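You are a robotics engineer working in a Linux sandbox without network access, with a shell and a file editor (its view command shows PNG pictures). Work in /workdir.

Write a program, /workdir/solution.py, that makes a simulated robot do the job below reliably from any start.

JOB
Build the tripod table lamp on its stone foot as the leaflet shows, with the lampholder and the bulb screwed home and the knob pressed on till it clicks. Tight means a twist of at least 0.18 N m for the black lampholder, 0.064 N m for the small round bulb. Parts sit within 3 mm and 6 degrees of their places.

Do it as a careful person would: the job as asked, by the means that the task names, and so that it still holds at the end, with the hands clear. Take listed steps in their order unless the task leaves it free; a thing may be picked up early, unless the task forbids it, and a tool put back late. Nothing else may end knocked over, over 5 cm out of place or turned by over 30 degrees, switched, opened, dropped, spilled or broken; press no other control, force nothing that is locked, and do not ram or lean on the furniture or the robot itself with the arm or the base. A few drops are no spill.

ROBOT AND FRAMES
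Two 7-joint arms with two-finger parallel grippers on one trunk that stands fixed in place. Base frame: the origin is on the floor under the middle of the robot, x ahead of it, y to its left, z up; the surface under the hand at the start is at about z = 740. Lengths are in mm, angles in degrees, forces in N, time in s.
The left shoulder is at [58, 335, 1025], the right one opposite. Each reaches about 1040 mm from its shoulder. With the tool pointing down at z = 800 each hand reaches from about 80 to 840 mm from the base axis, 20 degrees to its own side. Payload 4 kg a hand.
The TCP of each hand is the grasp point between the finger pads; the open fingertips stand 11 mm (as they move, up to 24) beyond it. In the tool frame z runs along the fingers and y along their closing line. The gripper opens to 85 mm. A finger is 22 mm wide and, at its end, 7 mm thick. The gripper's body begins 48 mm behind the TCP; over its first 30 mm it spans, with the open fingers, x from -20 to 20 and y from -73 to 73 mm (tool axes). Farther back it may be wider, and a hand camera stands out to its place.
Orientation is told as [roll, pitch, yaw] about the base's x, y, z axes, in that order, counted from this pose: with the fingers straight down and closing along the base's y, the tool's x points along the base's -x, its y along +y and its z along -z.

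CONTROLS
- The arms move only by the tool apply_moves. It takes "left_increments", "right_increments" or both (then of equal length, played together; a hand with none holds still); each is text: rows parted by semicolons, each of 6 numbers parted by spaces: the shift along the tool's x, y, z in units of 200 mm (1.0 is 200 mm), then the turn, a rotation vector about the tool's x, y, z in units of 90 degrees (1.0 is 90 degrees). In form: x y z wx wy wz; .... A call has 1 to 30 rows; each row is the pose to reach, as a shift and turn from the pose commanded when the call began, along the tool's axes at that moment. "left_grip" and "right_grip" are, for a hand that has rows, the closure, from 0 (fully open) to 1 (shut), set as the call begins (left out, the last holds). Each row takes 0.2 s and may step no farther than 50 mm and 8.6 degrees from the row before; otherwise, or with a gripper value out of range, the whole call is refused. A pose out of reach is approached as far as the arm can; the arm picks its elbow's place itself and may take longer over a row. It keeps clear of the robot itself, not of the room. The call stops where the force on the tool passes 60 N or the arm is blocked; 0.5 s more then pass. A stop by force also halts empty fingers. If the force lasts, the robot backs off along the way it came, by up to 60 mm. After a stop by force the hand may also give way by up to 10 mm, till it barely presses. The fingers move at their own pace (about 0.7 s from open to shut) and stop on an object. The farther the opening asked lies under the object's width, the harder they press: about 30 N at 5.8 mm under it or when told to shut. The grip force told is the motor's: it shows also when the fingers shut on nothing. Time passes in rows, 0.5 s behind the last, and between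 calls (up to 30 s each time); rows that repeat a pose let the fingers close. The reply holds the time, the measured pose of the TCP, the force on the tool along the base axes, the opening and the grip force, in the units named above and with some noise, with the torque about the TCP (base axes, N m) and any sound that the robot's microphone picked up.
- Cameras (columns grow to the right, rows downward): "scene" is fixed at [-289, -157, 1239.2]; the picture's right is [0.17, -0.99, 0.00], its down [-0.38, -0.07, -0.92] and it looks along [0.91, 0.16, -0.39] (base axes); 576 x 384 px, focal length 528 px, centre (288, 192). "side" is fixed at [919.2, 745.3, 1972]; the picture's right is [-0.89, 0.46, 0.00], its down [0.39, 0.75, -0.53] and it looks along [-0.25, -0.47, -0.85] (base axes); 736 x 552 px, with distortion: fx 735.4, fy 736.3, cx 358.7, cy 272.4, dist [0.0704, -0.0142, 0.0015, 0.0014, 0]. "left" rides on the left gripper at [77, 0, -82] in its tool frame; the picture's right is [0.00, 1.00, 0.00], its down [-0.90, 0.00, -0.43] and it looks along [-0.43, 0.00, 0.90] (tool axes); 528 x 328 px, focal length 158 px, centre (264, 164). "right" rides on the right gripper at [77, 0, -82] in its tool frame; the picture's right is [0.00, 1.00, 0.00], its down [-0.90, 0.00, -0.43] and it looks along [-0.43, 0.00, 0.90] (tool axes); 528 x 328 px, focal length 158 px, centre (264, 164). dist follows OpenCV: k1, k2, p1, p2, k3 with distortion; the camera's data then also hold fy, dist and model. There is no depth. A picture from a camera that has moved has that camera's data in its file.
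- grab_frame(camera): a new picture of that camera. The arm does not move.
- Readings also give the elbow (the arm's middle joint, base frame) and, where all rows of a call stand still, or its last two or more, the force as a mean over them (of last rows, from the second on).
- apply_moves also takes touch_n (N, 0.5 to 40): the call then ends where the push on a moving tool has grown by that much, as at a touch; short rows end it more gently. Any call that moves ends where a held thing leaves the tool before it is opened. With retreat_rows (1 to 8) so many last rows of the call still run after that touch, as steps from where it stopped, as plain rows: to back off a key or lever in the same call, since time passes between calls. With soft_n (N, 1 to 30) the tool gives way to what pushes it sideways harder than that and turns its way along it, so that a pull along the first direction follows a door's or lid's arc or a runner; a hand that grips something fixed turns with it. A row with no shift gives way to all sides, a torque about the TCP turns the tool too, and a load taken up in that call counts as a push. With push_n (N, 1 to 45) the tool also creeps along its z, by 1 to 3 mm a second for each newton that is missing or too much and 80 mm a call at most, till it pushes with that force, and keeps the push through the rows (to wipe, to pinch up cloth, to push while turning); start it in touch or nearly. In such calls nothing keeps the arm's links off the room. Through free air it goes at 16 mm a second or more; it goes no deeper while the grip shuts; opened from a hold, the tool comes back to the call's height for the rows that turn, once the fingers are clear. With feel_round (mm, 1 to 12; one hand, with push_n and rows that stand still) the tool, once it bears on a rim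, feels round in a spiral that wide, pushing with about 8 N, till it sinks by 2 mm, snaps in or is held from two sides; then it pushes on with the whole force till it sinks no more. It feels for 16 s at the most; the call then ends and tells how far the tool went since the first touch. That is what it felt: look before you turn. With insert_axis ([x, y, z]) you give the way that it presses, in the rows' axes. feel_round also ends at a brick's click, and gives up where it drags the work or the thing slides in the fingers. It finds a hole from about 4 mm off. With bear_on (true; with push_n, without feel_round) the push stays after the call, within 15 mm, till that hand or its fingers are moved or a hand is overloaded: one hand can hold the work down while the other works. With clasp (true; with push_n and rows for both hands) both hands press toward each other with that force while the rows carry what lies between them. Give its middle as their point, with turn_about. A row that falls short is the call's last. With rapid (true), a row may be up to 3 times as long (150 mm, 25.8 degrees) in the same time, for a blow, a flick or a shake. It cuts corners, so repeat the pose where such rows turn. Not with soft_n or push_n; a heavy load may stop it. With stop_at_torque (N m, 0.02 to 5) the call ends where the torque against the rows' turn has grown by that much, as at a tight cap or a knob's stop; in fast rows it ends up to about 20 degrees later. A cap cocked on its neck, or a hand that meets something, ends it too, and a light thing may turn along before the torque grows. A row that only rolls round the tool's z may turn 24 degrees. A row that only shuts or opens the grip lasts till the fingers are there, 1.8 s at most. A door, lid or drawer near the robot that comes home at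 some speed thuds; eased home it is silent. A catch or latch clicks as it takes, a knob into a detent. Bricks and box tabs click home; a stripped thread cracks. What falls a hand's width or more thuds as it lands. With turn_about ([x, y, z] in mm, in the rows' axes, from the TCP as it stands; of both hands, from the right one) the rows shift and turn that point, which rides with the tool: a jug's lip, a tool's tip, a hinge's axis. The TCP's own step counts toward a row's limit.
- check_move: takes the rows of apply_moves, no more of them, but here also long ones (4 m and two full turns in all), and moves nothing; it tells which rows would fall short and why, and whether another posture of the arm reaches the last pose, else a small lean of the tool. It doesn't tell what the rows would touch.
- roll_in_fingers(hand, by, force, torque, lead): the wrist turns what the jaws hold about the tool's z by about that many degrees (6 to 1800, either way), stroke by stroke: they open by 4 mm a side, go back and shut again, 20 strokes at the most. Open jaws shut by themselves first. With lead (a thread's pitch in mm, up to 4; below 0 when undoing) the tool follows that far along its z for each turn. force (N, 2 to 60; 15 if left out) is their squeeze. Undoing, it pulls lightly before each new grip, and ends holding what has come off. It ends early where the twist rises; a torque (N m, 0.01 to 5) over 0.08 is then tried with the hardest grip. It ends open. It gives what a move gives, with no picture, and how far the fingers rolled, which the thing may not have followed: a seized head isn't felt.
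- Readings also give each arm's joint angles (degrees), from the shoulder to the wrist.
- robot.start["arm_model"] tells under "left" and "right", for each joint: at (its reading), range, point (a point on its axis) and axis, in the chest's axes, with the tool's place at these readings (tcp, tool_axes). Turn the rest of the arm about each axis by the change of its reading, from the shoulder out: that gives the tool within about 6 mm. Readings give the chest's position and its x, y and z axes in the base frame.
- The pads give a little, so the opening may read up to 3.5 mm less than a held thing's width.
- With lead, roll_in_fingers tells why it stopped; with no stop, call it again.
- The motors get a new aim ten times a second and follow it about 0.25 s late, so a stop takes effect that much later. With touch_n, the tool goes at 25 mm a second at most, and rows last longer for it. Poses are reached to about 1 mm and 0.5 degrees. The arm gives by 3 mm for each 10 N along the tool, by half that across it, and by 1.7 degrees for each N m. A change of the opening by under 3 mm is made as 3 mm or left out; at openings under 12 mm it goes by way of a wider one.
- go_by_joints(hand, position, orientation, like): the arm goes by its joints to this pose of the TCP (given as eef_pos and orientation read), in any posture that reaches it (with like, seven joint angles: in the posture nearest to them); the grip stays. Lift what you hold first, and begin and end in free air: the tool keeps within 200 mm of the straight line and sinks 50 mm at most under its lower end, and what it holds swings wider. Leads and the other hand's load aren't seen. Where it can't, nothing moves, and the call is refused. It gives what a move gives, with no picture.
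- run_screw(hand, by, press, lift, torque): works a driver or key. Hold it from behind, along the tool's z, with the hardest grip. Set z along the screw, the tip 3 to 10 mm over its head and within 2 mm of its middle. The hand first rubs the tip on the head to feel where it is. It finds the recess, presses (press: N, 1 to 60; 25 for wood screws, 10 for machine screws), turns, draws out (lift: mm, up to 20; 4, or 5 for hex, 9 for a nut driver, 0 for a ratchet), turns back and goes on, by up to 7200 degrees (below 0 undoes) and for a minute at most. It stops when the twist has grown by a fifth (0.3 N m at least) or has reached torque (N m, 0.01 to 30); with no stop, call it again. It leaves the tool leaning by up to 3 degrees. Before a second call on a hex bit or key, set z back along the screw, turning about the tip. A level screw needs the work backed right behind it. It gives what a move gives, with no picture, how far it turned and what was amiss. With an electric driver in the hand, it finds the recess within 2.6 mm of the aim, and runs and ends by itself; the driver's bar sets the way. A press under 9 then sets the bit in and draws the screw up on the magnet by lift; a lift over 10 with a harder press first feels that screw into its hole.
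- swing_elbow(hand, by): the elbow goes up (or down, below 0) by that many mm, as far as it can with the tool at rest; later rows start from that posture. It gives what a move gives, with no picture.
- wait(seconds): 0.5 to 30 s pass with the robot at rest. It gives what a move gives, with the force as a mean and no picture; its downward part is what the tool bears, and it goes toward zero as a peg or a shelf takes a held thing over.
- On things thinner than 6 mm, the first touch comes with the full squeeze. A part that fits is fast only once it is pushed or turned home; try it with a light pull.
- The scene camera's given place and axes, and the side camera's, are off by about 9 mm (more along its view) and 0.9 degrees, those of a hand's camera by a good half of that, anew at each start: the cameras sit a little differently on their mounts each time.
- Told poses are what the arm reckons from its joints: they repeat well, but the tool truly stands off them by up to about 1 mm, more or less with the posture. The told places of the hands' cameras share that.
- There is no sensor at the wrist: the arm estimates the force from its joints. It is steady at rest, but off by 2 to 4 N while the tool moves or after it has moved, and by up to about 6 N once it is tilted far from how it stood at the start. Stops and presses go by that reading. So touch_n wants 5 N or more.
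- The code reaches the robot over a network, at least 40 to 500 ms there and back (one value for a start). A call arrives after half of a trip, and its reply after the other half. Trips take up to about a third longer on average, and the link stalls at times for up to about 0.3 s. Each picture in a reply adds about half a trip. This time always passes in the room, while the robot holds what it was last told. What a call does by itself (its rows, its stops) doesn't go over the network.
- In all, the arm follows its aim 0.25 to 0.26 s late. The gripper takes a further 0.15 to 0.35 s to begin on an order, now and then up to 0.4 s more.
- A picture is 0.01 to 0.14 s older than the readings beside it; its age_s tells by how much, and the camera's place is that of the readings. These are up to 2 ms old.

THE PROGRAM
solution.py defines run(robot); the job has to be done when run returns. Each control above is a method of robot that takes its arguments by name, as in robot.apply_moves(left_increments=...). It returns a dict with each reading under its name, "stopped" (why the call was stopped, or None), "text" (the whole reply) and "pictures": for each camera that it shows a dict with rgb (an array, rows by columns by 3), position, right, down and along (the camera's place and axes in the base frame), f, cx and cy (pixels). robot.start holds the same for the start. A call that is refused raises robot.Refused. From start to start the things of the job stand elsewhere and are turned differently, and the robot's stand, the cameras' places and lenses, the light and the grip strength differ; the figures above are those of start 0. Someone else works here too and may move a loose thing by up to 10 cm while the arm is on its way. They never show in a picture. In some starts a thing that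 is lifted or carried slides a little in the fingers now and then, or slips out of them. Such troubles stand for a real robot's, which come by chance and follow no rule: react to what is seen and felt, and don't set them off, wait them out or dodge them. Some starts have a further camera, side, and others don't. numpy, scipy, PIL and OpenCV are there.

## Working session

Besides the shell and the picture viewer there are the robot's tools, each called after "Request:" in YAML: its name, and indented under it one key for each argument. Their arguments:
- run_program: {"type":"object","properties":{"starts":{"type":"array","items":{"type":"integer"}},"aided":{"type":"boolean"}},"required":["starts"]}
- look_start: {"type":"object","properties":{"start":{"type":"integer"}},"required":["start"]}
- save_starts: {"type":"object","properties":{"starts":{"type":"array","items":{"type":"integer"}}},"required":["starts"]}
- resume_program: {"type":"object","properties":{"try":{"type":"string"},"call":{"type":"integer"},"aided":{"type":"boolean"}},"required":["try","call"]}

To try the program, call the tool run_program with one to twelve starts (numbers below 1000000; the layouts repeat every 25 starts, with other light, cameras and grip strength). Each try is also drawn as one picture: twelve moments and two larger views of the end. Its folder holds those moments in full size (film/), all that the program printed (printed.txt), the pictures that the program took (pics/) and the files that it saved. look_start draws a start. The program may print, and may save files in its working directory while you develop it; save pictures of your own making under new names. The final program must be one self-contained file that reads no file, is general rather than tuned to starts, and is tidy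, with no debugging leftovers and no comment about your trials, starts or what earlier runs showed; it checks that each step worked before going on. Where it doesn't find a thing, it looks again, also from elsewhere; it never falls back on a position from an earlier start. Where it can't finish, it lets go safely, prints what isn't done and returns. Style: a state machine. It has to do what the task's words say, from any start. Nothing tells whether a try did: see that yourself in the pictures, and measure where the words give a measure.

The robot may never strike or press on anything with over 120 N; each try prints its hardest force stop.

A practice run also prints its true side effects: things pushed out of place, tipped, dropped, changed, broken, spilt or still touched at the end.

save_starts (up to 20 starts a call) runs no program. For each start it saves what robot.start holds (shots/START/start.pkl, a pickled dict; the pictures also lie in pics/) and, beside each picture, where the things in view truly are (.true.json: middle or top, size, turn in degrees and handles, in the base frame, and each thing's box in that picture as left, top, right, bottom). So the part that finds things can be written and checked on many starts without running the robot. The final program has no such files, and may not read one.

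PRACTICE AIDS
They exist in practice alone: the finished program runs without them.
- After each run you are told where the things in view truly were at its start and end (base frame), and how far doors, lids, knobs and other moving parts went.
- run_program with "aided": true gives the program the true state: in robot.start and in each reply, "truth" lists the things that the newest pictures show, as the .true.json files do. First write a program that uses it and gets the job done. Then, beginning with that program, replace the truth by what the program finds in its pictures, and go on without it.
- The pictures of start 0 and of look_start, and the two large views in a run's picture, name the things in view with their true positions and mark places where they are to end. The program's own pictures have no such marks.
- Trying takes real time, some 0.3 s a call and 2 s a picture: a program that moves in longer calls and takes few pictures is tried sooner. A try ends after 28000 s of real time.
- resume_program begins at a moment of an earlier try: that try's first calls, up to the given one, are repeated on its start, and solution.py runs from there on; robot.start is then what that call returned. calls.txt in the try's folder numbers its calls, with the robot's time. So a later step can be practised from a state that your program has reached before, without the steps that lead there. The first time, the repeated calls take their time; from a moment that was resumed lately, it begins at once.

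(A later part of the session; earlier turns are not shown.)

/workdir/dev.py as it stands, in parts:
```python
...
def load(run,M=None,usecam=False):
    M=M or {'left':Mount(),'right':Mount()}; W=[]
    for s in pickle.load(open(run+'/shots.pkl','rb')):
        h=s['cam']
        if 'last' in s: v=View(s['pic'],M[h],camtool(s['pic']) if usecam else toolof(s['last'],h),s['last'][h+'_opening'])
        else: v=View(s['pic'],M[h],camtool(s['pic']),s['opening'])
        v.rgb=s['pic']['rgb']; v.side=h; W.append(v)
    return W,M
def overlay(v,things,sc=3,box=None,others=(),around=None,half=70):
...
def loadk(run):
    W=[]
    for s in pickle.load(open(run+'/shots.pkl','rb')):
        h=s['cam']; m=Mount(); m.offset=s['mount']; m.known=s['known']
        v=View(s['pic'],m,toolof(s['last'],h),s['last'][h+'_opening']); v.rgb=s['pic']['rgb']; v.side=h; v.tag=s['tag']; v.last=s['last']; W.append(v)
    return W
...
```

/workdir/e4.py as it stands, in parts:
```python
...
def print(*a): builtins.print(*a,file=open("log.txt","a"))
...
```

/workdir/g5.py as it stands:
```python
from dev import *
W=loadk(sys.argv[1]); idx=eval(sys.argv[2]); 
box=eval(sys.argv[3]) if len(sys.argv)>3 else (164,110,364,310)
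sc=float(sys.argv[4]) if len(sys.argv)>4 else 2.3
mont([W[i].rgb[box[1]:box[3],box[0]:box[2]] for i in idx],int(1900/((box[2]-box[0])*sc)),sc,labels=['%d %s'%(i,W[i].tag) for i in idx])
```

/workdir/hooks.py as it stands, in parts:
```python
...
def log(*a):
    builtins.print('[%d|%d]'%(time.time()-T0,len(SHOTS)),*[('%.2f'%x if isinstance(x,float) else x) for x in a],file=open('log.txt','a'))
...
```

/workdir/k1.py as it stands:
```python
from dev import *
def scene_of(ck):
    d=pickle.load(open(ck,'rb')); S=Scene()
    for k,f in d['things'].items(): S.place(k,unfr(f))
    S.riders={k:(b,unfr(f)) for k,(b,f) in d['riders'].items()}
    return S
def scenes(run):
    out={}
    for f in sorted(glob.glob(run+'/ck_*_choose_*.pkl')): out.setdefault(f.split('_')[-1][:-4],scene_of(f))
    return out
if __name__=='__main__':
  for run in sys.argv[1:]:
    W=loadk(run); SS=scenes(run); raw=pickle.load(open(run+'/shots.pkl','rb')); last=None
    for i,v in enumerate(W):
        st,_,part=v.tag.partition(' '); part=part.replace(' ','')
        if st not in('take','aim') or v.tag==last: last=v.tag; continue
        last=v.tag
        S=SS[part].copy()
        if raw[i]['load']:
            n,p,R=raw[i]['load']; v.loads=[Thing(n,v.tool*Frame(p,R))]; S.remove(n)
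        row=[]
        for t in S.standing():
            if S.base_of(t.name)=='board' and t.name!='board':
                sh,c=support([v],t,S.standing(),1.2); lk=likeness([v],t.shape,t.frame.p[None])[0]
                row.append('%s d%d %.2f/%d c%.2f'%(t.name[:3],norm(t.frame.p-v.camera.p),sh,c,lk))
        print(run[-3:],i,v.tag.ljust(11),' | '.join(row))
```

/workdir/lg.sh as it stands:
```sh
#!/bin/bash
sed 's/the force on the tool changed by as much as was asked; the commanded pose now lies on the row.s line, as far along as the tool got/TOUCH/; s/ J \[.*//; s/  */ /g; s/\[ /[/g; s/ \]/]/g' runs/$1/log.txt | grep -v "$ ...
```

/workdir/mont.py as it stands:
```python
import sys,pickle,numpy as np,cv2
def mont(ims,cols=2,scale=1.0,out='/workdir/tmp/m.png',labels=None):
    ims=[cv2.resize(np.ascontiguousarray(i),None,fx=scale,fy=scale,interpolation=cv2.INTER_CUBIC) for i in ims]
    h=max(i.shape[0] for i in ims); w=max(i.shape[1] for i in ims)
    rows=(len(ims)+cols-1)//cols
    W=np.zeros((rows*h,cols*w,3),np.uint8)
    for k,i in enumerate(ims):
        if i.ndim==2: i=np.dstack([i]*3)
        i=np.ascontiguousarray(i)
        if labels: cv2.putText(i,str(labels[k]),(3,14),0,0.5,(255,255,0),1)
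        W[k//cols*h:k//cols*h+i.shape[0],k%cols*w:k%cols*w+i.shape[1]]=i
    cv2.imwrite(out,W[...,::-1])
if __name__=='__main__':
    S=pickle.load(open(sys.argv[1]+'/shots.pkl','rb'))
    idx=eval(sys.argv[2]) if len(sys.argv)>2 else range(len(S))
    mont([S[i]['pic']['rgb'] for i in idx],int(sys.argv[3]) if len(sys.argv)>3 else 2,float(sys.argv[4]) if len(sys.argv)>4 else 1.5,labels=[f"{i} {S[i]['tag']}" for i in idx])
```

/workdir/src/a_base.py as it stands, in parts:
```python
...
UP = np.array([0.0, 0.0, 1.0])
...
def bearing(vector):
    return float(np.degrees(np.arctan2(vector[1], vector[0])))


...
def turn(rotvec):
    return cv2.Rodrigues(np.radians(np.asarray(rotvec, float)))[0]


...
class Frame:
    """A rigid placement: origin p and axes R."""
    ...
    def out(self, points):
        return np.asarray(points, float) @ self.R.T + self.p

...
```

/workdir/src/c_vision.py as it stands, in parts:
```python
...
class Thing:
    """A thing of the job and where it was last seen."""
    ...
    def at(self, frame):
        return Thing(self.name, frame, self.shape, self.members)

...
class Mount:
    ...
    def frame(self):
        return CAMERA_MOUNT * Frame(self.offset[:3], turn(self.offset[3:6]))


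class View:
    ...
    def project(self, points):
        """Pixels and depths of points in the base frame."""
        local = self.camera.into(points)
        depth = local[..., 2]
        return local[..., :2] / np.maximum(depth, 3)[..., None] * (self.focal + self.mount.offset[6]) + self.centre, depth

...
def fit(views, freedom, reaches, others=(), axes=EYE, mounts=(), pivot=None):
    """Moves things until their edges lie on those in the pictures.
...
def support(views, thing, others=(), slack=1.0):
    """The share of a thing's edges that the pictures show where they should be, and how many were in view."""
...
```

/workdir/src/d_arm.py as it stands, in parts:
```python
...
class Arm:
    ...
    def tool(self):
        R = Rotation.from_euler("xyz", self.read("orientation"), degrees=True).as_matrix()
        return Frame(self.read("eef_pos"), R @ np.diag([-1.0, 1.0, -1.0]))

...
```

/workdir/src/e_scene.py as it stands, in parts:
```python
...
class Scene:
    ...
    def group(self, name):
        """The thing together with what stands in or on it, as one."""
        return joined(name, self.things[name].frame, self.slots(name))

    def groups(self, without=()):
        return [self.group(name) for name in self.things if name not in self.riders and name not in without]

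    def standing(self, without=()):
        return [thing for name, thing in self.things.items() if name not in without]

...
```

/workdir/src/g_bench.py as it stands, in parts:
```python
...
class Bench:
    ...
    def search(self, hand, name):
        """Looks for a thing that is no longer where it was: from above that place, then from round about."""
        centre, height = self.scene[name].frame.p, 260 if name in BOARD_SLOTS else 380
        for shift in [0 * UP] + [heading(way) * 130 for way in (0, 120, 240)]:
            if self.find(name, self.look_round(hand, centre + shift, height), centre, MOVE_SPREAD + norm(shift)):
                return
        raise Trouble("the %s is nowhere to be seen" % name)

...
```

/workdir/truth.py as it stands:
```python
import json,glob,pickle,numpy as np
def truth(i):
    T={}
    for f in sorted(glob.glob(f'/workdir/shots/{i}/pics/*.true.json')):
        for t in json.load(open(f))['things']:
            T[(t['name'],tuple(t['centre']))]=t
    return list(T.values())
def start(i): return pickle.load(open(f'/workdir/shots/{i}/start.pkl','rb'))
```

Request:
run_program:
  starts: [103,117,112,108]
  aided: true

```text
start 103: the program ran to its end; ended at 1231 s after 760 calls; force stops 0; side effects: none; picture: runs/023_start103/film.png
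truly, at the start (base frame, mm): stone lamp foot middle [451.0, 387.0, 825.0], turned -169.0 degrees; oak lamp leg middle [388.0, 536.0, 804.0], turned -72.0 degrees; oak lamp leg middle [428.0, 549.0, 804.0], turned -72.0 degrees; oak lamp leg middle [468.0, 562.0, 804.0], turned -72.0 degrees; brass leg collar middle [287.0, 366.0, 748.0], turned 141.0 degrees; walnut bead middle [255.0, 262.0, 766.0], turned -98.0 degrees; brass neck sleeve middle [246.0, 203.0, 766.0], turned -98.0 degrees; brass lamp cup middle [251.0, 568.0, 746.0], turned -142.0 degrees; cream cover sleeve middle [319.0, 253.0, 774.0], turned -98.0 degrees; opal diffuser tube middle [492.0, 667.0, 786.0], turned -20.0 degrees; navy lampshade middle [481.0, 200.0, 787.0], turned -102.0 degrees; black lampholder middle [310.0, 193.0, 775.0], turned -98.0 degrees; small round bulb middle [301.0, 134.0, 779.0], turned -98.0 degrees; black dimmer knob middle [238.0, 144.0, 766.0], turned -98.0 degrees; leg rack middle [429.0, 546.0, 751.0], turned -72.0 degrees; lamp fittings board middle [278.0, 198.0, 753.0], turned -98.0 degrees
truly, at the end (base frame, mm): stone lamp foot middle [451.0, 387.0, 825.0], turned -169.0 degrees; oak lamp leg middle [363.0, 590.0, 761.0], turned -37.0 degrees; oak lamp leg middle [428.0, 549.0, 804.0], turned -72.0 degrees; oak lamp leg middle [469.0, 562.0, 804.0], turned -72.0 degrees; brass leg collar middle [286.0, 366.0, 748.0], turned 142.0 degrees; walnut bead middle [255.0, 262.0, 766.0], turned -108.0 degrees; brass neck sleeve middle [246.0, 202.0, 766.0], turned -107.0 degrees; brass lamp cup middle [252.0, 568.0, 746.0], turned -142.0 degrees; cream cover sleeve middle [319.0, 253.0, 774.0], turned -99.0 degrees; opal diffuser tube middle [492.0,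 666.0, 786.0], turned -15.0 degrees; navy lampshade middle [481.0, 200.0, 787.0], turned -102.0 degrees; black lampholder middle [309.0, 194.0, 775.0], turned -90.0 degrees; small round bulb middle [300.0, 134.0, 779.0], turned -98.0 degrees; black dimmer knob middle [238.0, 142.0, 766.0], turned -81.0 degrees; lamp fittings board middle [278.0, 198.0, 753.0], turned -98.0 degrees; leg rack middle [429.0, 546.0, 751.0], turned -72.0 degrees

start 117: the program ran to its end; ended at 1149 s after 723 calls; force stops 0; side effects: none; picture: runs/023_start117/film.png
truly, at the start (base frame, mm): stone lamp foot middle [665.0, -24.0, 825.0], turned 165.0 degrees; oak lamp leg middle [739.0, 196.0, 804.0], turned -145.0 degrees; oak lamp leg middle [763.0, 162.0, 804.0], turned -145.0 degrees; oak lamp leg middle [788.0, 128.0, 804.0], turned -145.0 degrees; brass leg collar middle [689.0, 280.0, 748.0], turned 134.0 degrees; walnut bead middle [471.0, 110.0, 766.0], turned -139.0 degrees; brass neck sleeve middle [425.0, 71.0, 766.0], turned -139.0 degrees; brass lamp cup middle [964.0, 153.0, 746.0], turned 141.0 degrees; cream cover sleeve middle [512.0, 62.0, 774.0], turned -139.0 degrees; opal diffuser tube middle [573.0, 210.0, 786.0], turned -98.0 degrees; navy lampshade middle [565.0, -234.0, 787.0], turned 4.0 degrees; black lampholder middle [467.0, 22.0, 775.0], turned -139.0 degrees; small round bulb middle [421.0, -17.0, 779.0], turned -139.0 degrees; black dimmer knob middle [380.0, 32.0, 766.0], turned -139.0 degrees; lamp fittings board middle [446.0, 47.0, 753.0], turned -139.0 degrees
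truly, at the end (base frame, mm): stone lamp foot middle [665.0, -24.0, 825.0], turned 165.0 degrees; oak lamp leg middle [797.0, 227.0, 760.0], turned -167.0 degrees; oak lamp leg middle [763.0, 162.0, 804.0], turned -145.0 degrees; oak lamp leg middle [817.0, 181.0, 763.0], turned 141.0 degrees; brass leg collar middle [688.0, 279.0, 748.0], turned 135.0 degrees; walnut bead middle [470.0, 111.0, 766.0], turned -148.0 degrees; brass neck sleeve middle [425.0, 71.0, 766.0], turned -164.0 degrees; brass lamp cup middle [962.0, 152.0, 746.0], turned 139.0 degrees; cream cover sleeve middle [513.0, 61.0, 774.0], turned -139.0 degrees; opal diffuser tube middle [576.0, 212.0, 786.0], turned -101.0 degrees; navy lampshade middle [566.0, -237.0, 787.0], turned 0.0 degrees; black lampholder middle [466.0, 24.0, 775.0], turned -146.0 degrees; small round bulb middle [421.0, -16.0, 779.0], turned -139.0 degrees; black dimmer knob middle [378.0, 33.0, 766.0], turned -139.0 degrees; leg rack middle [761.0, 160.0, 751.0], turned -145.0 degrees; lamp fittings board middle [446.0, 47.0, 753.0], turned -139.0 degrees

start 112: the program ran to its end; ended at 1445 s after 706 calls; force stops 0; side effects: none; picture: runs/023_start112/film.png
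truly, at the start (base frame, mm): stone lamp foot middle [691.0, -73.0, 825.0], turned -56.0 degrees; oak lamp leg middle [688.0, 189.0, 804.0], turned -142.0 degrees; oak lamp leg middle [714.0, 156.0, 804.0], turned -142.0 degrees; oak lamp leg middle [740.0, 123.0, 804.0], turned -142.0 degrees; brass leg collar middle [790.0, 6.0, 748.0], turned -17.0 degrees; walnut bead middle [412.0, -54.0, 766.0], turned -138.0 degrees; brass neck sleeve middle [368.0, -95.0, 766.0], turned -138.0 degrees; brass lamp cup middle [601.0, 76.0, 746.0], turned 85.0 degrees; cream cover sleeve middle [455.0, -102.0, 774.0], turned -138.0 degrees; opal diffuser tube middle [818.0, 222.0, 786.0], turned 9.0 degrees; navy lampshade middle [538.0, -239.0, 787.0], turned 137.0 degrees; black lampholder middle [411.0, -142.0, 775.0], turned -138.0 degrees; small round bulb middle [366.0, -182.0, 779.0], turned -138.0 degrees; black dimmer knob middle [323.0, -135.0, 766.0], turned -138.0 degrees; lamp fittings board middle [389.0, -118.0, 753.0], turned -138.0 degrees; leg rack middle [712.0, 154.0, 751.0], turned -142.0 degrees
truly, at the end (base frame, mm): stone lamp foot middle [691.0, -73.0, 825.0], turned -56.0 degrees; oak lamp leg middle [733.0, 229.0, 760.0], turned -161.0 degrees; oak lamp leg middle [713.0, 155.0, 804.0], turned -142.0 degrees; oak lamp leg middle [740.0, 122.0, 805.0], turned -142.0 degrees; brass leg collar middle [790.0, 5.0, 748.0], turned -17.0 degrees; walnut bead middle [415.0, -57.0, 766.0], turned -126.0 degrees; brass neck sleeve middle [370.0, -97.0, 766.0], turned -147.0 degrees; brass lamp cup middle [602.0, 75.0, 746.0], turned 86.0 degrees; cream cover sleeve middle [456.0, -106.0, 774.0], turned -138.0 degrees; opal diffuser tube middle [1110.0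, 160.0, 768.0], turned -164.0 degrees; navy lampshade middle [538.0, -240.0, 787.0], turned 137.0 degrees; black lampholder middle [413.0, -143.0, 775.0], turned -136.0 degrees; small round bulb middle [367.0, -184.0, 779.0], turned -138.0 degrees; black dimmer knob middle [324.0, -136.0, 766.0], turned -150.0 degrees; lamp fittings board middle [391.0, -120.0, 753.0], turned -138.0 degrees; leg rack middle [711.0, 153.0, 751.0], turned -142.0 degrees

start 108: the program ran to its end; ended at 1144 s after 671 calls; force stops 0; side effects: none; picture: runs/023_start108/film.png
truly, at the start (base frame, mm): stone lamp foot middle [690.0, -93.0, 825.0], turned 76.0 degrees; oak lamp leg middle [635.0, 177.0, 804.0], turned -132.0 degrees; oak lamp leg middle [666.0, 149.0, 804.0], turned -132.0 degrees; oak lamp leg middle [697.0, 121.0, 804.0], turned -132.0 degrees; brass leg collar middle [548.0, 33.0, 748.0], turned -33.0 degrees; walnut bead middle [456.0, 9.0, 766.0], turned -145.0 degrees; brass neck sleeve middle [407.0, -25.0, 766.0], turned -145.0 degrees; brass lamp cup middle [720.0, 247.0, 746.0], turned 27.0 degrees; cream cover sleeve middle [493.0, -43.0, 774.0], turned -145.0 degrees; opal diffuser tube middle [856.0, 37.0, 786.0], turned 34.0 degrees; navy lampshade middle [585.0, -298.0, 787.0], turned -176.0 degrees; black lampholder middle [444.0, -78.0, 775.0], turned -145.0 degrees; small round bulb middle [395.0, -112.0, 779.0], turned -145.0 degrees; black dimmer knob middle [358.0, -60.0, 766.0], turned -145.0 degrees; leg rack middle [664.0, 147.0, 751.0], turned -132.0 degrees; lamp fittings board middle [425.0, -52.0, 753.0], turned -145.0 degrees
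truly, at the end (base frame, mm): stone lamp foot middle [690.0, -93.0, 825.0], turned 76.0 degrees; oak lamp leg middle [637.0, 180.0, 810.0], turned -132.0 degrees; oak lamp leg middle [665.0, 148.0, 804.0], turned -132.0 degrees; oak lamp leg middle [697.0, 120.0, 804.0], turned -132.0 degrees; brass leg collar middle [548.0, 34.0, 748.0], turned -34.0 degrees; walnut bead middle [457.0, 9.0, 766.0], turned -167.0 degrees; brass neck sleeve middle [407.0, -25.0, 766.0], turned -145.0 degrees; brass lamp cup middle [718.0, 248.0, 746.0], turned 19.0 degrees; cream cover sleeve middle [491.0, -43.0, 774.0], turned -131.0 degrees; opal diffuser tube middle [856.0, 36.0, 786.0], turned 35.0 degrees; navy lampshade middle [624.0, -222.0, 787.0], turned 177.0 degrees; black lampholder middle [453.0, -49.0, 775.0], turned -137.0 degrees; small round bulb middle [395.0, -112.0, 779.0], turned -145.0 degrees; black dimmer knob middle [359.0, -61.0, 766.0], turned -146.0 degrees; leg rack middle [663.0, 146.0, 751.0], turned -132.0 degrees; lamp fittings board middle [425.0, -52.0, 753.0], turned -145.0 degrees
```

```bash
cd /workdir; cat > l1.py <<'E'
import sys,re
for r in sys.argv[1:]:
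    print('####',r); last=None; line=''
    for l in open('runs/%s/log.txt'%r):
        m=re.match(r'\[\d+\|(\d+)\] (.*)',l)
        if not m: continue
        n,t=m.groups()
        if t.startswith('====='): print(line); line=t[6:]+' #'+n+':'; last=None
        elif t.startswith('true t'):
            v=[float(x) for x in re.search(r'\[(.*)\]',t).group(1).split()]; tl=re.search(r'tilt (\d+)',t).group(1)
            s='%.0f,%.0f,%.0f/%s'%(*v,tl); line+=' '+s.replace('-0,','0,').replace('-0/','0/')
        elif t.startswith(('TROUBLE','DROP','{','true none','neighbour','no plan','None')): line+=' <<'+t[:150]+'>>'
    print(line)
E
python3 l1.py 023_start103 023_start117 023_start112 023_start108
```

```text
#### 023_start103

bulb left 0.00 0.00 #10: 0,0,0/0 0,0,0/0 0,0,0/0 1,0,1/0 0,0,1/0 0,0,0/0 0,-1,1/0 0,0,0/0 0,0,1/0 0,0,0/1 0,0,0/1
tube left 25.00 0.00 #23: 0,0,0/0 0,1,0/0 0,0,0/0 0,0,0/0 0,0,0/0 0,0,0/0 -1,0,0/1 0,1,0/1 -1,0,0/1 -1,0,-1/1 -1,0,0/1
shade left 25.00 0.00 #36: 0,0,0/0 0,0,1/0 0,0,-4/0 0,0,-5/0 -1,0,-4/0 0,0,-5/0 0,0,-4/0 0,0,-4/0 0,0,-5/0 1,0,-4/0 0,0,-4/0
leg 1 left -25.00 0.00 #49: 0,-1,0/3 0,0,0/3 0,0,0/3 0,0,0/3 0,0,0/3 -1,0,-4/0 -1,0,-3/0 -1,0,-3/0 -1,0,-3/0 -1,0,-3/0 -3,0,-7/1
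leg 3 left -25.00 0.00 #62: 0,1,0/3 0,0,0/3 1,-1,0/3 0,0,0/3 0,0,0/3 1,0,0/3 0,0,0/3 0,0,0/3 1,0,1/3 0,0,0/3 1,0,0/3
knob left 15.00 0.00 #75: 0,0,1/0 0,-1,1/0 0,0,1/0 0,0,1/0 0,0,1/1 0,0,1/0 0,0,1/0 0,0,1/1 0,0,1/1 0,0,1/1 0,0,1/1
collar right 35.00 0.00 #95: 0,0,0/0 0,0,0/0 0,-1,0/0 0,-1,0/0 0,0,0/0 0,0,1/0 0,0,0/0 0,0,1/0 0,-1,0/0 0,0,0/0 0,-1,0/0
bead right 35.00 0.00 #108: 0,0,0/0 -1,0,0/0 -1,0,0/0 -1,0,0/0 0,1,0/0 -1,-1,0/1 -1,0,0/1 -1,1,0/1 -1,0,0/1 -2,0,1/1 -1,1,0/1
sleeve right 35.00 0.00 #121: 0,0,0/1 1,-1,0/1 0,-1,0/1 0,0,0/1 0,1,-1/1 1,0,0/1 -1,0,1/0 -1,-1,1/0 -1,-1,0/1 -1,0,1/0 -1,0,0/0
cup left 15.00 0.00 #134: 1,0,1/0 0,0,0/0 0,0,1/0 0,0,0/0 0,1,0/0 1,0,0/0 1,0,0/0 0,0,1/0 0,0,1/0 1,0,0/0 0,0,0/0
holder left 0.00 0.00 #147: 0,0,0/0 0,0,0/0 0,0,0/0 0,0,0/0 0,0,0/0 0,0,0/0 0,0,0/0 0,0,0/0 0,0,0/0 0,0,0/0 0,0,0/0
cover left 15.00 0.00 #160: 0,0,0/0 0,0,0/0 1,0,0/0 0,0,0/0 0,0,0/0 0,0,0/0 0,0,0/0 1,1,0/0 0,0,0/0 0,0,1/0 1,0,0/0
#### 023_start117

shade right 25.00 180.00 #9: 0,0,0/0 0,0,0/0 -1,-1,0/1 -2,-1,0/1 -2,0,0/1 -2,-1,0/1 -2,0,0/1 -2,-1,0/1 -2,-1,0/1 -2,-1,0/1 -2,0,0/1
leg 1 left 25.00 180.00 #29: 0,0,0/3 -1,1,0/3 1,0,-2/1 0,0,-2/1 1,0,-2/0 0,0,-2/1 1,0,-3/1 0,0,-2/0 0,0,-3/1 0,0,-2/0 0,0,-2/0
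leg 3 left 25.00 180.00 #42: 0,0,0/3 0,0,0/3 1,0,-2/0 0,1,-3/0 1,0,-3/1 0,-1,-3/0 1,0,-3/0 0,0,-3/0 0,0,-3/1 1,0,-3/1 0,0,-3/1
knob left 15.00 0.00 #55: 1,-1,1/0 1,-1,1/0 2,0,0/0 1,0,1/0 2,-1,1/0 1,0,0/0 1,0,1/0 1,0,0/0 1,0,0/0 1,-1,1/0 1,-1,1/0
collar left 25.00 0.00 #68: 1,-1,0/0 1,-1,0/0 2,-1,0/0 1,-1,0/0 1,-1,0/0 1,-1,0/0 1,0,0/0 0,-1,0/0 2,0,0/0 2,-1,1/0 1,-1,0/0
bead right 25.00 0.00 #81: 1,0,0/0 2,0,0/0 1,0,0/0 1,0,0/0 1,0,0/0 2,-1,0/0 1,0,0/0 1,0,0/0 1,0,0/0 2,0,0/0 2,0,0/0
sleeve right 25.00 0.00 #94: -1,0,0/0 0,-1,1/0 -1,0,1/0 0,0,0/0 0,-1,0/0 -1,-1,0/0 0,0,1/1 -1,0,0/1 0,0,1/0 0,0,1/1 0,0,0/1
cup left 45.00 0.00 #107: 1,-1,1/0 1,-1,0/0 0,-1,0/0 1,-1,0/0 -1,0,-1/4 0,-1,-1/4 0,0,-1/4 -1,-1,-1/4 0,-1,-1/4 -1,-1,-3/7 -1,-1,-3/7
holder right 0.00 0.00 #120: 1,0,0/0 1,0,0/0 1,0,0/0 0,0,1/0 0,0,0/0 1,0,0/0 0,0,0/0 0,0,0/0 0,0,0/0 0,0,0/0 0,0,1/0
cover left 25.00 0.00 #133: 1,-1,0/0 0,-1,0/0 1,0,-1/0 1,-1,0/0 1,0,0/0 1,-1,0/0 1,-1,0/0 0,-1,-1/0 1,0,-1/0 1,0,0/0 1,-1,1/0 <<no plan bulb>>
tube right 25.00 0.00 #146: 0,0,0/0 0,0,0/0 0,0,0/0 0,0,0/0 -1,0,-4/3 -1,0,-4/3 -1,-1,-5/3 -1,0,-5/4 -1,0,-5/3 -1,0,-5/3 -2,1,-10/6
#### 023_start112

cup right 25.00 0.00 #12: 1,0,1/0 0,0,1/0 0,1,1/0 0,0,0/0 0,0,-3/2 0,0,-2/2 0,0,-2/2 1,0,-2/2 1,0,-2/2 0,0,-2/2 0,0,-2/2
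holder right 0.00 0.00 #25: 0,0,0/0 0,0,0/0 0,0,0/0 1,0,0/0 0,0,0/0 0,0,0/0 0,1,0/0 0,-1,0/0 0,0,0/0 1,0,0/0 1,0,0/0
cover right 25.00 0.00 #38: 0,0,0/0 1,-1,0/0 0,0,0/0 0,0,0/0 0,0,0/0 -1,1,2/2 -1,0,2/2 -1,0,2/2 -1,0,2/2 -2,0,4/4 -2,0,4/4 <<no plan bulb>>
tube left 35.00 0.00 #58: 0,0,0/0 -1,0,1/0 <<DROPPED tube [817.3 223.2 919.2] hest position: [0.0, 0.1, 1024.9]>> <<{'name': 'opal diffuser tube', 'centre': [1110.0, 160.0, 768.0], 'size': [56.0, 56.0, 92.0], 'yaw': -164.0, 'tilt': 90, 'foot_top_z': [733.0, 802.0]}>>
shade right 25.00 180.00 #65: 0,1,0/0 1,0,0/0 1,0,0/0 0,0,0/0 1,0,0/0 0,0,0/0 0,0,0/0 1,0,0/0 1,1,0/0 1,1,0/0 0,0,0/0
leg 1 left 25.00 180.00 #78: 0,0,0/3 0,0,0/3 1,1,-2/1 1,0,-2/0 1,1,-1/0 1,0,-2/1 1,0,-2/0 1,0,-2/1 1,0,-2/0 1,1,-1/0 1,0,-2/0
leg 3 left 25.00 180.00 #91: -1,1,0/3 0,0,1/3 0,0,0/3 0,1,1/3 0,0,1/3 0,0,0/3 0,0,0/3 0,0,1/3 0,0,0/3 -1,0,1/3 -1,0,1/3
knob right 15.00 0.00 #104: 0,0,1/0 0,0,1/0 1,0,0/0 1,0,1/0 0,1,1/0 1,1,1/1 0,0,1/0 1,0,1/0 0,0,1/0 0,0,1/0 0,0,1/0
collar left 25.00 0.00 #117: 0,1,0/0 0,0,0/0 1,0,0/0 0,1,0/0 0,1,1/0 0,0,0/0 0,0,1/0 0,1,0/0 0,0,0/0 1,0,0/0 0,0,0/0
bead left 25.00 0.00 #130: 0,0,0/1 0,-1,-1/1 -1,0,0/1 0,0,0/1 0,0,0/1 0,-1,0/1 0,0,0/1 0,0,0/1 -1,0,1/2 -1,-1,0/2 0,0,1/2
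sleeve left 25.00 0.00 #143: -1,0,0/1 0,0,0/1 0,0,0/1 0,0,0/1 0,0,0/1 -1,0,0/1 0,0,0/1 0,1,1/0 0,0,0/1 0,0,0/1 0,0,0/1
#### 023_start108

knob right 25.00 0.00 #9: 0,-1,1/0 0,-1,0/0 -1,-1,1/2 0,-1,1/2 -1,0,1/2 0,-1,1/2 -1,-1,1/2 -1,-1,1/2 -1,-1,1/2 -1,-1,0/4 0,-1,0/4
collar right 25.00 0.00 #22: 0,-1,0/0 0,-1,1/0 0,-1,0/0 0,-1,0/0 0,0,0/0 1,-1,0/0 0,-1,0/0 0,-1,-1/0 0,-1,0/0 0,-1,0/0 0,-1,1/0
bead right 25.00 0.00 #35: 0,-1,0/0 0,-1,0/0 -2,0,1/4 -1,-1,0/3 -3,0,3/5 -1,-1,3/5 -3,-1,3/5 -2,0,3/5 -3,-1,3/6 -2,-1,3/5 -2,-1,3/5
sleeve right 25.00 0.00 #48: <<neighbour holder 0.11 38>> <<TROUBLE the holder is not where it was>>
cup left 25.00 0.00 #59: 0,1,1/0 1,0,1/0 1,0,1/0 1,0,1/0 1,0,1/0 0,1,1/0 0,0,1/0 1,0,0/1 1,0,1/0 0,0,1/1 -1,1,-2/2
holder right 0.00 0.00 #72: 1,0,0/0 1,0,0/0 1,-1,1/0 0,0,0/0 1,-1,1/0 1,1,0/0 1,-1,1/0 0,-1,0/0 1,0,0/0 1,0,0/0 0,0,0/0
cover left 25.00 0.00 #85: 0,-1,0/0 0,-1,0/0 0,-1,0/1 1,0,0/0 0,0,0/0 0,-1,1/1 -1,0,2/1 -2,-1,2/1 -1,-1,2/1 -2,0,2/1 -1,-1,2/1 <<no plan bulb>>
tube left 35.00 0.00 #98: 1,0,0/0 1,-1,0/0 1,-1,0/0 1,0,0/0 1,-1,0/0 1,0,0/0 1,0,0/0 1,0,0/0 0,0,0/0 1,0,0/0 1,0,0/0
shade right 25.00 180.00 #111: 1,1,0/0 1,1,0/0 1,1,-5/0 1,1,-6/0 2,0,-6/0 <<DROPPED shade [ 608.5 -249.7 1103.7]  0.0, 1025.0]>> <<{'name': 'navy lampshade', 'centre': [624.0, -222.0, 787.0], 'size': [150.0, 150.0, 95.0], 'yaw': 177.0, 'tilt': 0, 'foot_top_z': [740.0, 835.0]}>>
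leg 1 right 25.00 180.00 #121: 1,-1,0/3 1,-1,1/3 0,-1,0/3 0,-1,0/2 0,-1,0/3 1,-1,0/3 1,-1,0/3 0,-1,0/2 0,0,1/3 0,-1,1/2 1,-1,0/2
leg 3 left 25.00 180.00 #134: -1,-1,0/3 -1,-1,1/3 -1,-1,0/3 -1,0,1/3 -1,0,0/3 0,-1,1/3 0,0,0/3 -1,-1,1/3 -1,-1,1/3 -1,-1,1/3 -1,-1,0/3
```

```bash
cd /workdir; python3 g5.py runs/023_start117 "[28,29,30,31,32,33,38,41,42,43,44,51]" "(234,130,294,260)" 5.2
```

```text
(no output)
```

View /workdir/tmp/m.png

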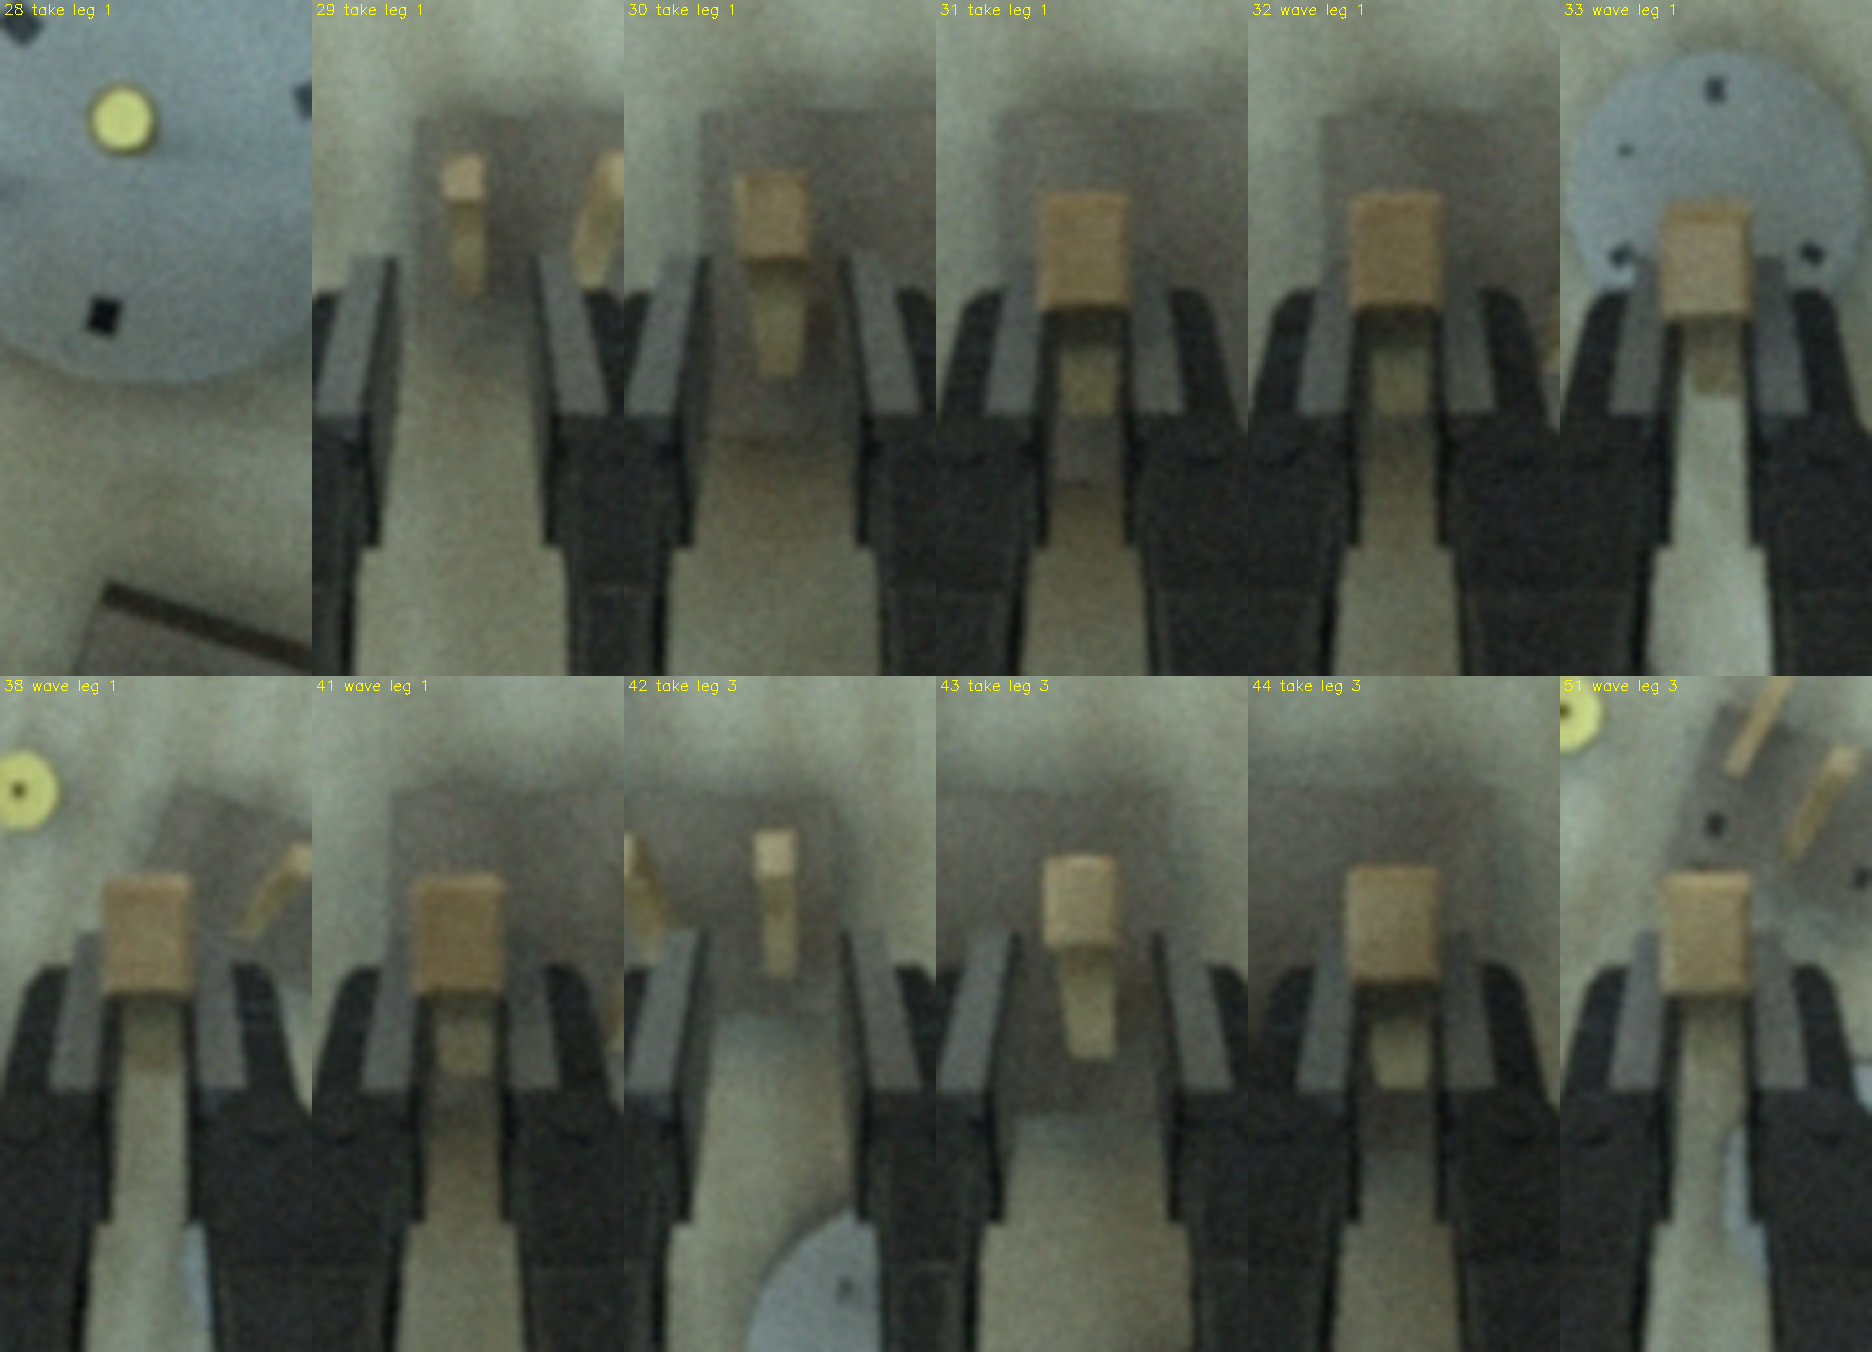

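```bash
cd /workdir; cat > l2.py <<'E'
from dev import *
def carries(run):
    W=loadk(run); raw=pickle.load(open(run+'/shots.pkl','rb')); out=[]
    for i,(v,s) in enumerate(zip(W,raw)):
        v.true=s.get('true'); v.i=i
        if s['load']:
            n,p,R=s['load']; v.hold=Frame(p,R); v.loads=[Thing(n,v.tool*v.hold)]; v.name=n
            if v.tag.startswith('take'): out.append([v])
            elif out: out[-1].append(v)
    return out
if __name__=='__main__':
    ims=[];L=[]
    for run,name,ks in (('108','bead',(0,3,4)),('108','knob',(0,2,9)),('112','cover',(0,5,10)),('117','cup',(0,4,9)),('103','sleeve',(0,2,3)),('117','collar',(0,2,3)),('117','holder',(0,2,3)),('103','bulb',(0,2,3))):
        c=[c for c in carries('runs/023_start'+run) if c[0].name==name][0]
        for k in ks:
            v=c[k]; u=c[0].project(c[0].loads[0].frame.p+UP*8)[0].astype(int); ims.append(v.rgb[u[1]-52:u[1]+52,u[0]-52:u[0]+52]); L.append('%s %s %d'%(run,name,k))
    mont(ims,6,3,labels=L)
E
python3 l2.py
```

```text
(no output)
```

View /workdir/tmp/m.png

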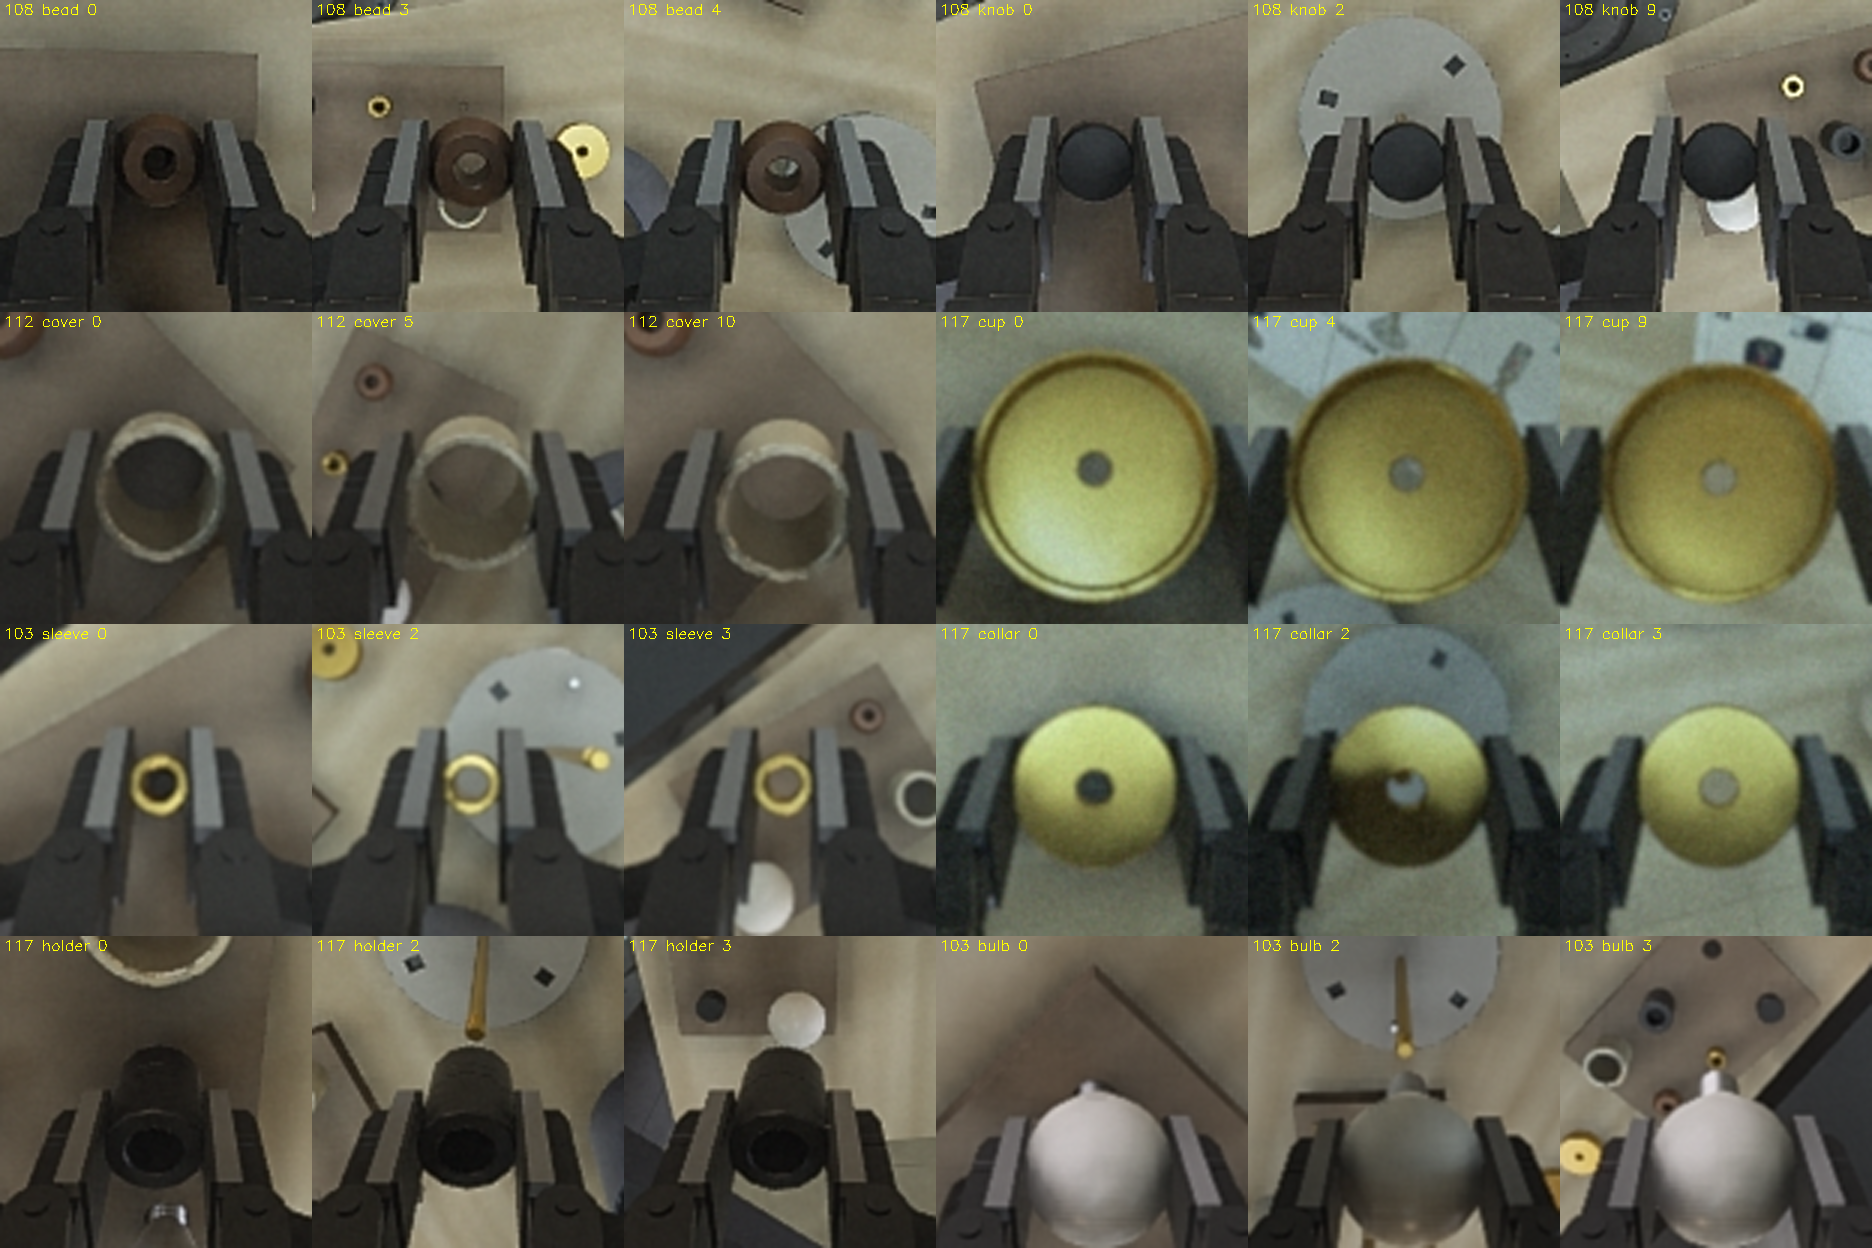

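```bash
cd /workdir; cat > l3.py <<'E'
from l2 import *
from k1 import scene_of
ims=[]
for run in ('022_start108','022_start109','022_start100'):
    c=[c for c in carries('runs/'+run) if c[0].name=='tube'][0]
    S=scene_of(sorted(glob.glob('runs/%s/ck_*_insert_tube.pkl'%run))[0])
    for v in c[:3]:
        t=v.loads[0].at(v.loads[0].frame); f0=t.frame
        fit([v],{t:(3,3,1,3,3,0)},(3,2,1.5,1.5),axes=turn((0,0,bearing(v.tool.R[:,1])+90)))
        ax=turn((0,0,bearing(v.tool.R[:,1])+90))
        print(run,v.i,'bottom',(t.frame.p-f0.p)@ax,'top',(t.frame.out(UP*92)-f0.out(UP*92))@ax,support([v],t))
    for v in c[1:3]:
      for n in ('cup','bulb','cover'):
        t=S[n].at(S[n].frame); L=v.loads; v.loads=[]
        fit([v],{t:(3,3,0,0,0,0)},(2,1.5,1.5),S.standing()+(L if v is c[1] else [])); print('   ',v.i,n,(t.frame.p-S[n].frame.p)@ax,support([v],t,S.standing()))
        v.loads=L
    v=c[2]; L=v.loads; v.loads=[]; ims.append(overlay(v,[L[0],S['cup'],S['bulb']],6,around=L[0].frame.p,half=50))
mont(ims,3,1)
E
python3 l3.py; ./lg.sh 022_start100 | grep "try\|rim" | sed 's/ off.*//' | awk '{printf "%s ", $3" "$NF}'
```

```text
022_start108 89 bottom [-0.23  0.14 -1.71] top [ 0.04  0.2  -1.71] (0.7953603969771286, 116)
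022_start108 90 bottom [-0.23  0.48 -1.55] top [ 0.08  0.08 -1.55] (0.855571664941722, 116)
022_start108 91 bottom [-0.01  0.14 -1.55] top [ 0.1   0.12 -1.55] (0.7434688060037021, 116)
    90 cup [2.92 0.55 0.  ] (0.7269603610038757, 40)
    90 bulb [0.85 0.59 0.  ] (0.4963333094120026, 32)
    90 cover [0. 0. 0.] (0.2, 5)
    91 cup [-0.31 -1.37  0.  ] (0.7732975414821079, 49)
    91 bulb [ 2.22 -0.3   0.  ] (0.6913460803031921, 32)
    91 cover [0. 0. 0.] (0.0, 0)
022_start109 77 bottom [-0.56  0.25 -0.36] top [-0.14  0.2  -0.36] (0.7825657741840069, 104)
022_start109 78 bottom [-0.52  0.26 -0.1 ] top [-0.03  0.4  -0.1 ] (0.7936487830602206, 104)
022_start109 79 bottom [-0.33  0.35  0.18] top [0.08 0.47 0.18] (0.7851581109487094, 104)
    78 cup [-0.41 -0.48  0.  ] (0.8648648648648649, 37)
    78 bulb [-0.15  0.52  0.  ] (0.795327044725418, 32)
    78 cover [0. 0. 0.] (0.0, 0)
    79 cup [ 0.12 -0.27  0.  ] (0.9230769230769231, 39)
    79 bulb [0.07 0.26 0.  ] (0.8028963893651963, 32)
    79 cover [0. 0. 0.] (0.0, 0)
022_start100 97 bottom [ 0.07  0.14 -0.57] top [ 0.32  0.17 -0.57] (0.7974329332351685, 100)
022_start100 98 bottom [0.23 0.19 0.82] top [0.14 0.36 0.82] (0.8260348349502407, 97)
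022_start100 99 bottom [0.23 0.22 0.91] top [0.18 0.36 0.91] (0.8061465361683638, 97)
    98 cup [-0.39  0.01  0.  ] (1.0, 39)
    98 bulb [ 0.27 -0.3   0.  ] (0.7847989189624787, 32)
    98 cover [0. 0. 0.] (0.0, 0)
    99 cup [ 0.23 -0.56  0.  ] (0.918918918918919, 37)
    99 bulb [-0.27 -0.83  0.  ] (0.6287422275543213, 32)
    99 cover [0. 0. 0.] (0.0, 0)
knob 24.0 leg 20.0 leg 20.7 leg 7.4 leg 7.4 leg 21.2 leg 21.9 leg 20.4 leg 21.1 leg 21.7 leg 7.8 collar 109.5 bead 125.7 sleeve 141.8 cup 157.9 170.09 170.09 holder 165.4 cover 160.3 bulb 184.9 tube 160.3 shade 161.4 
```

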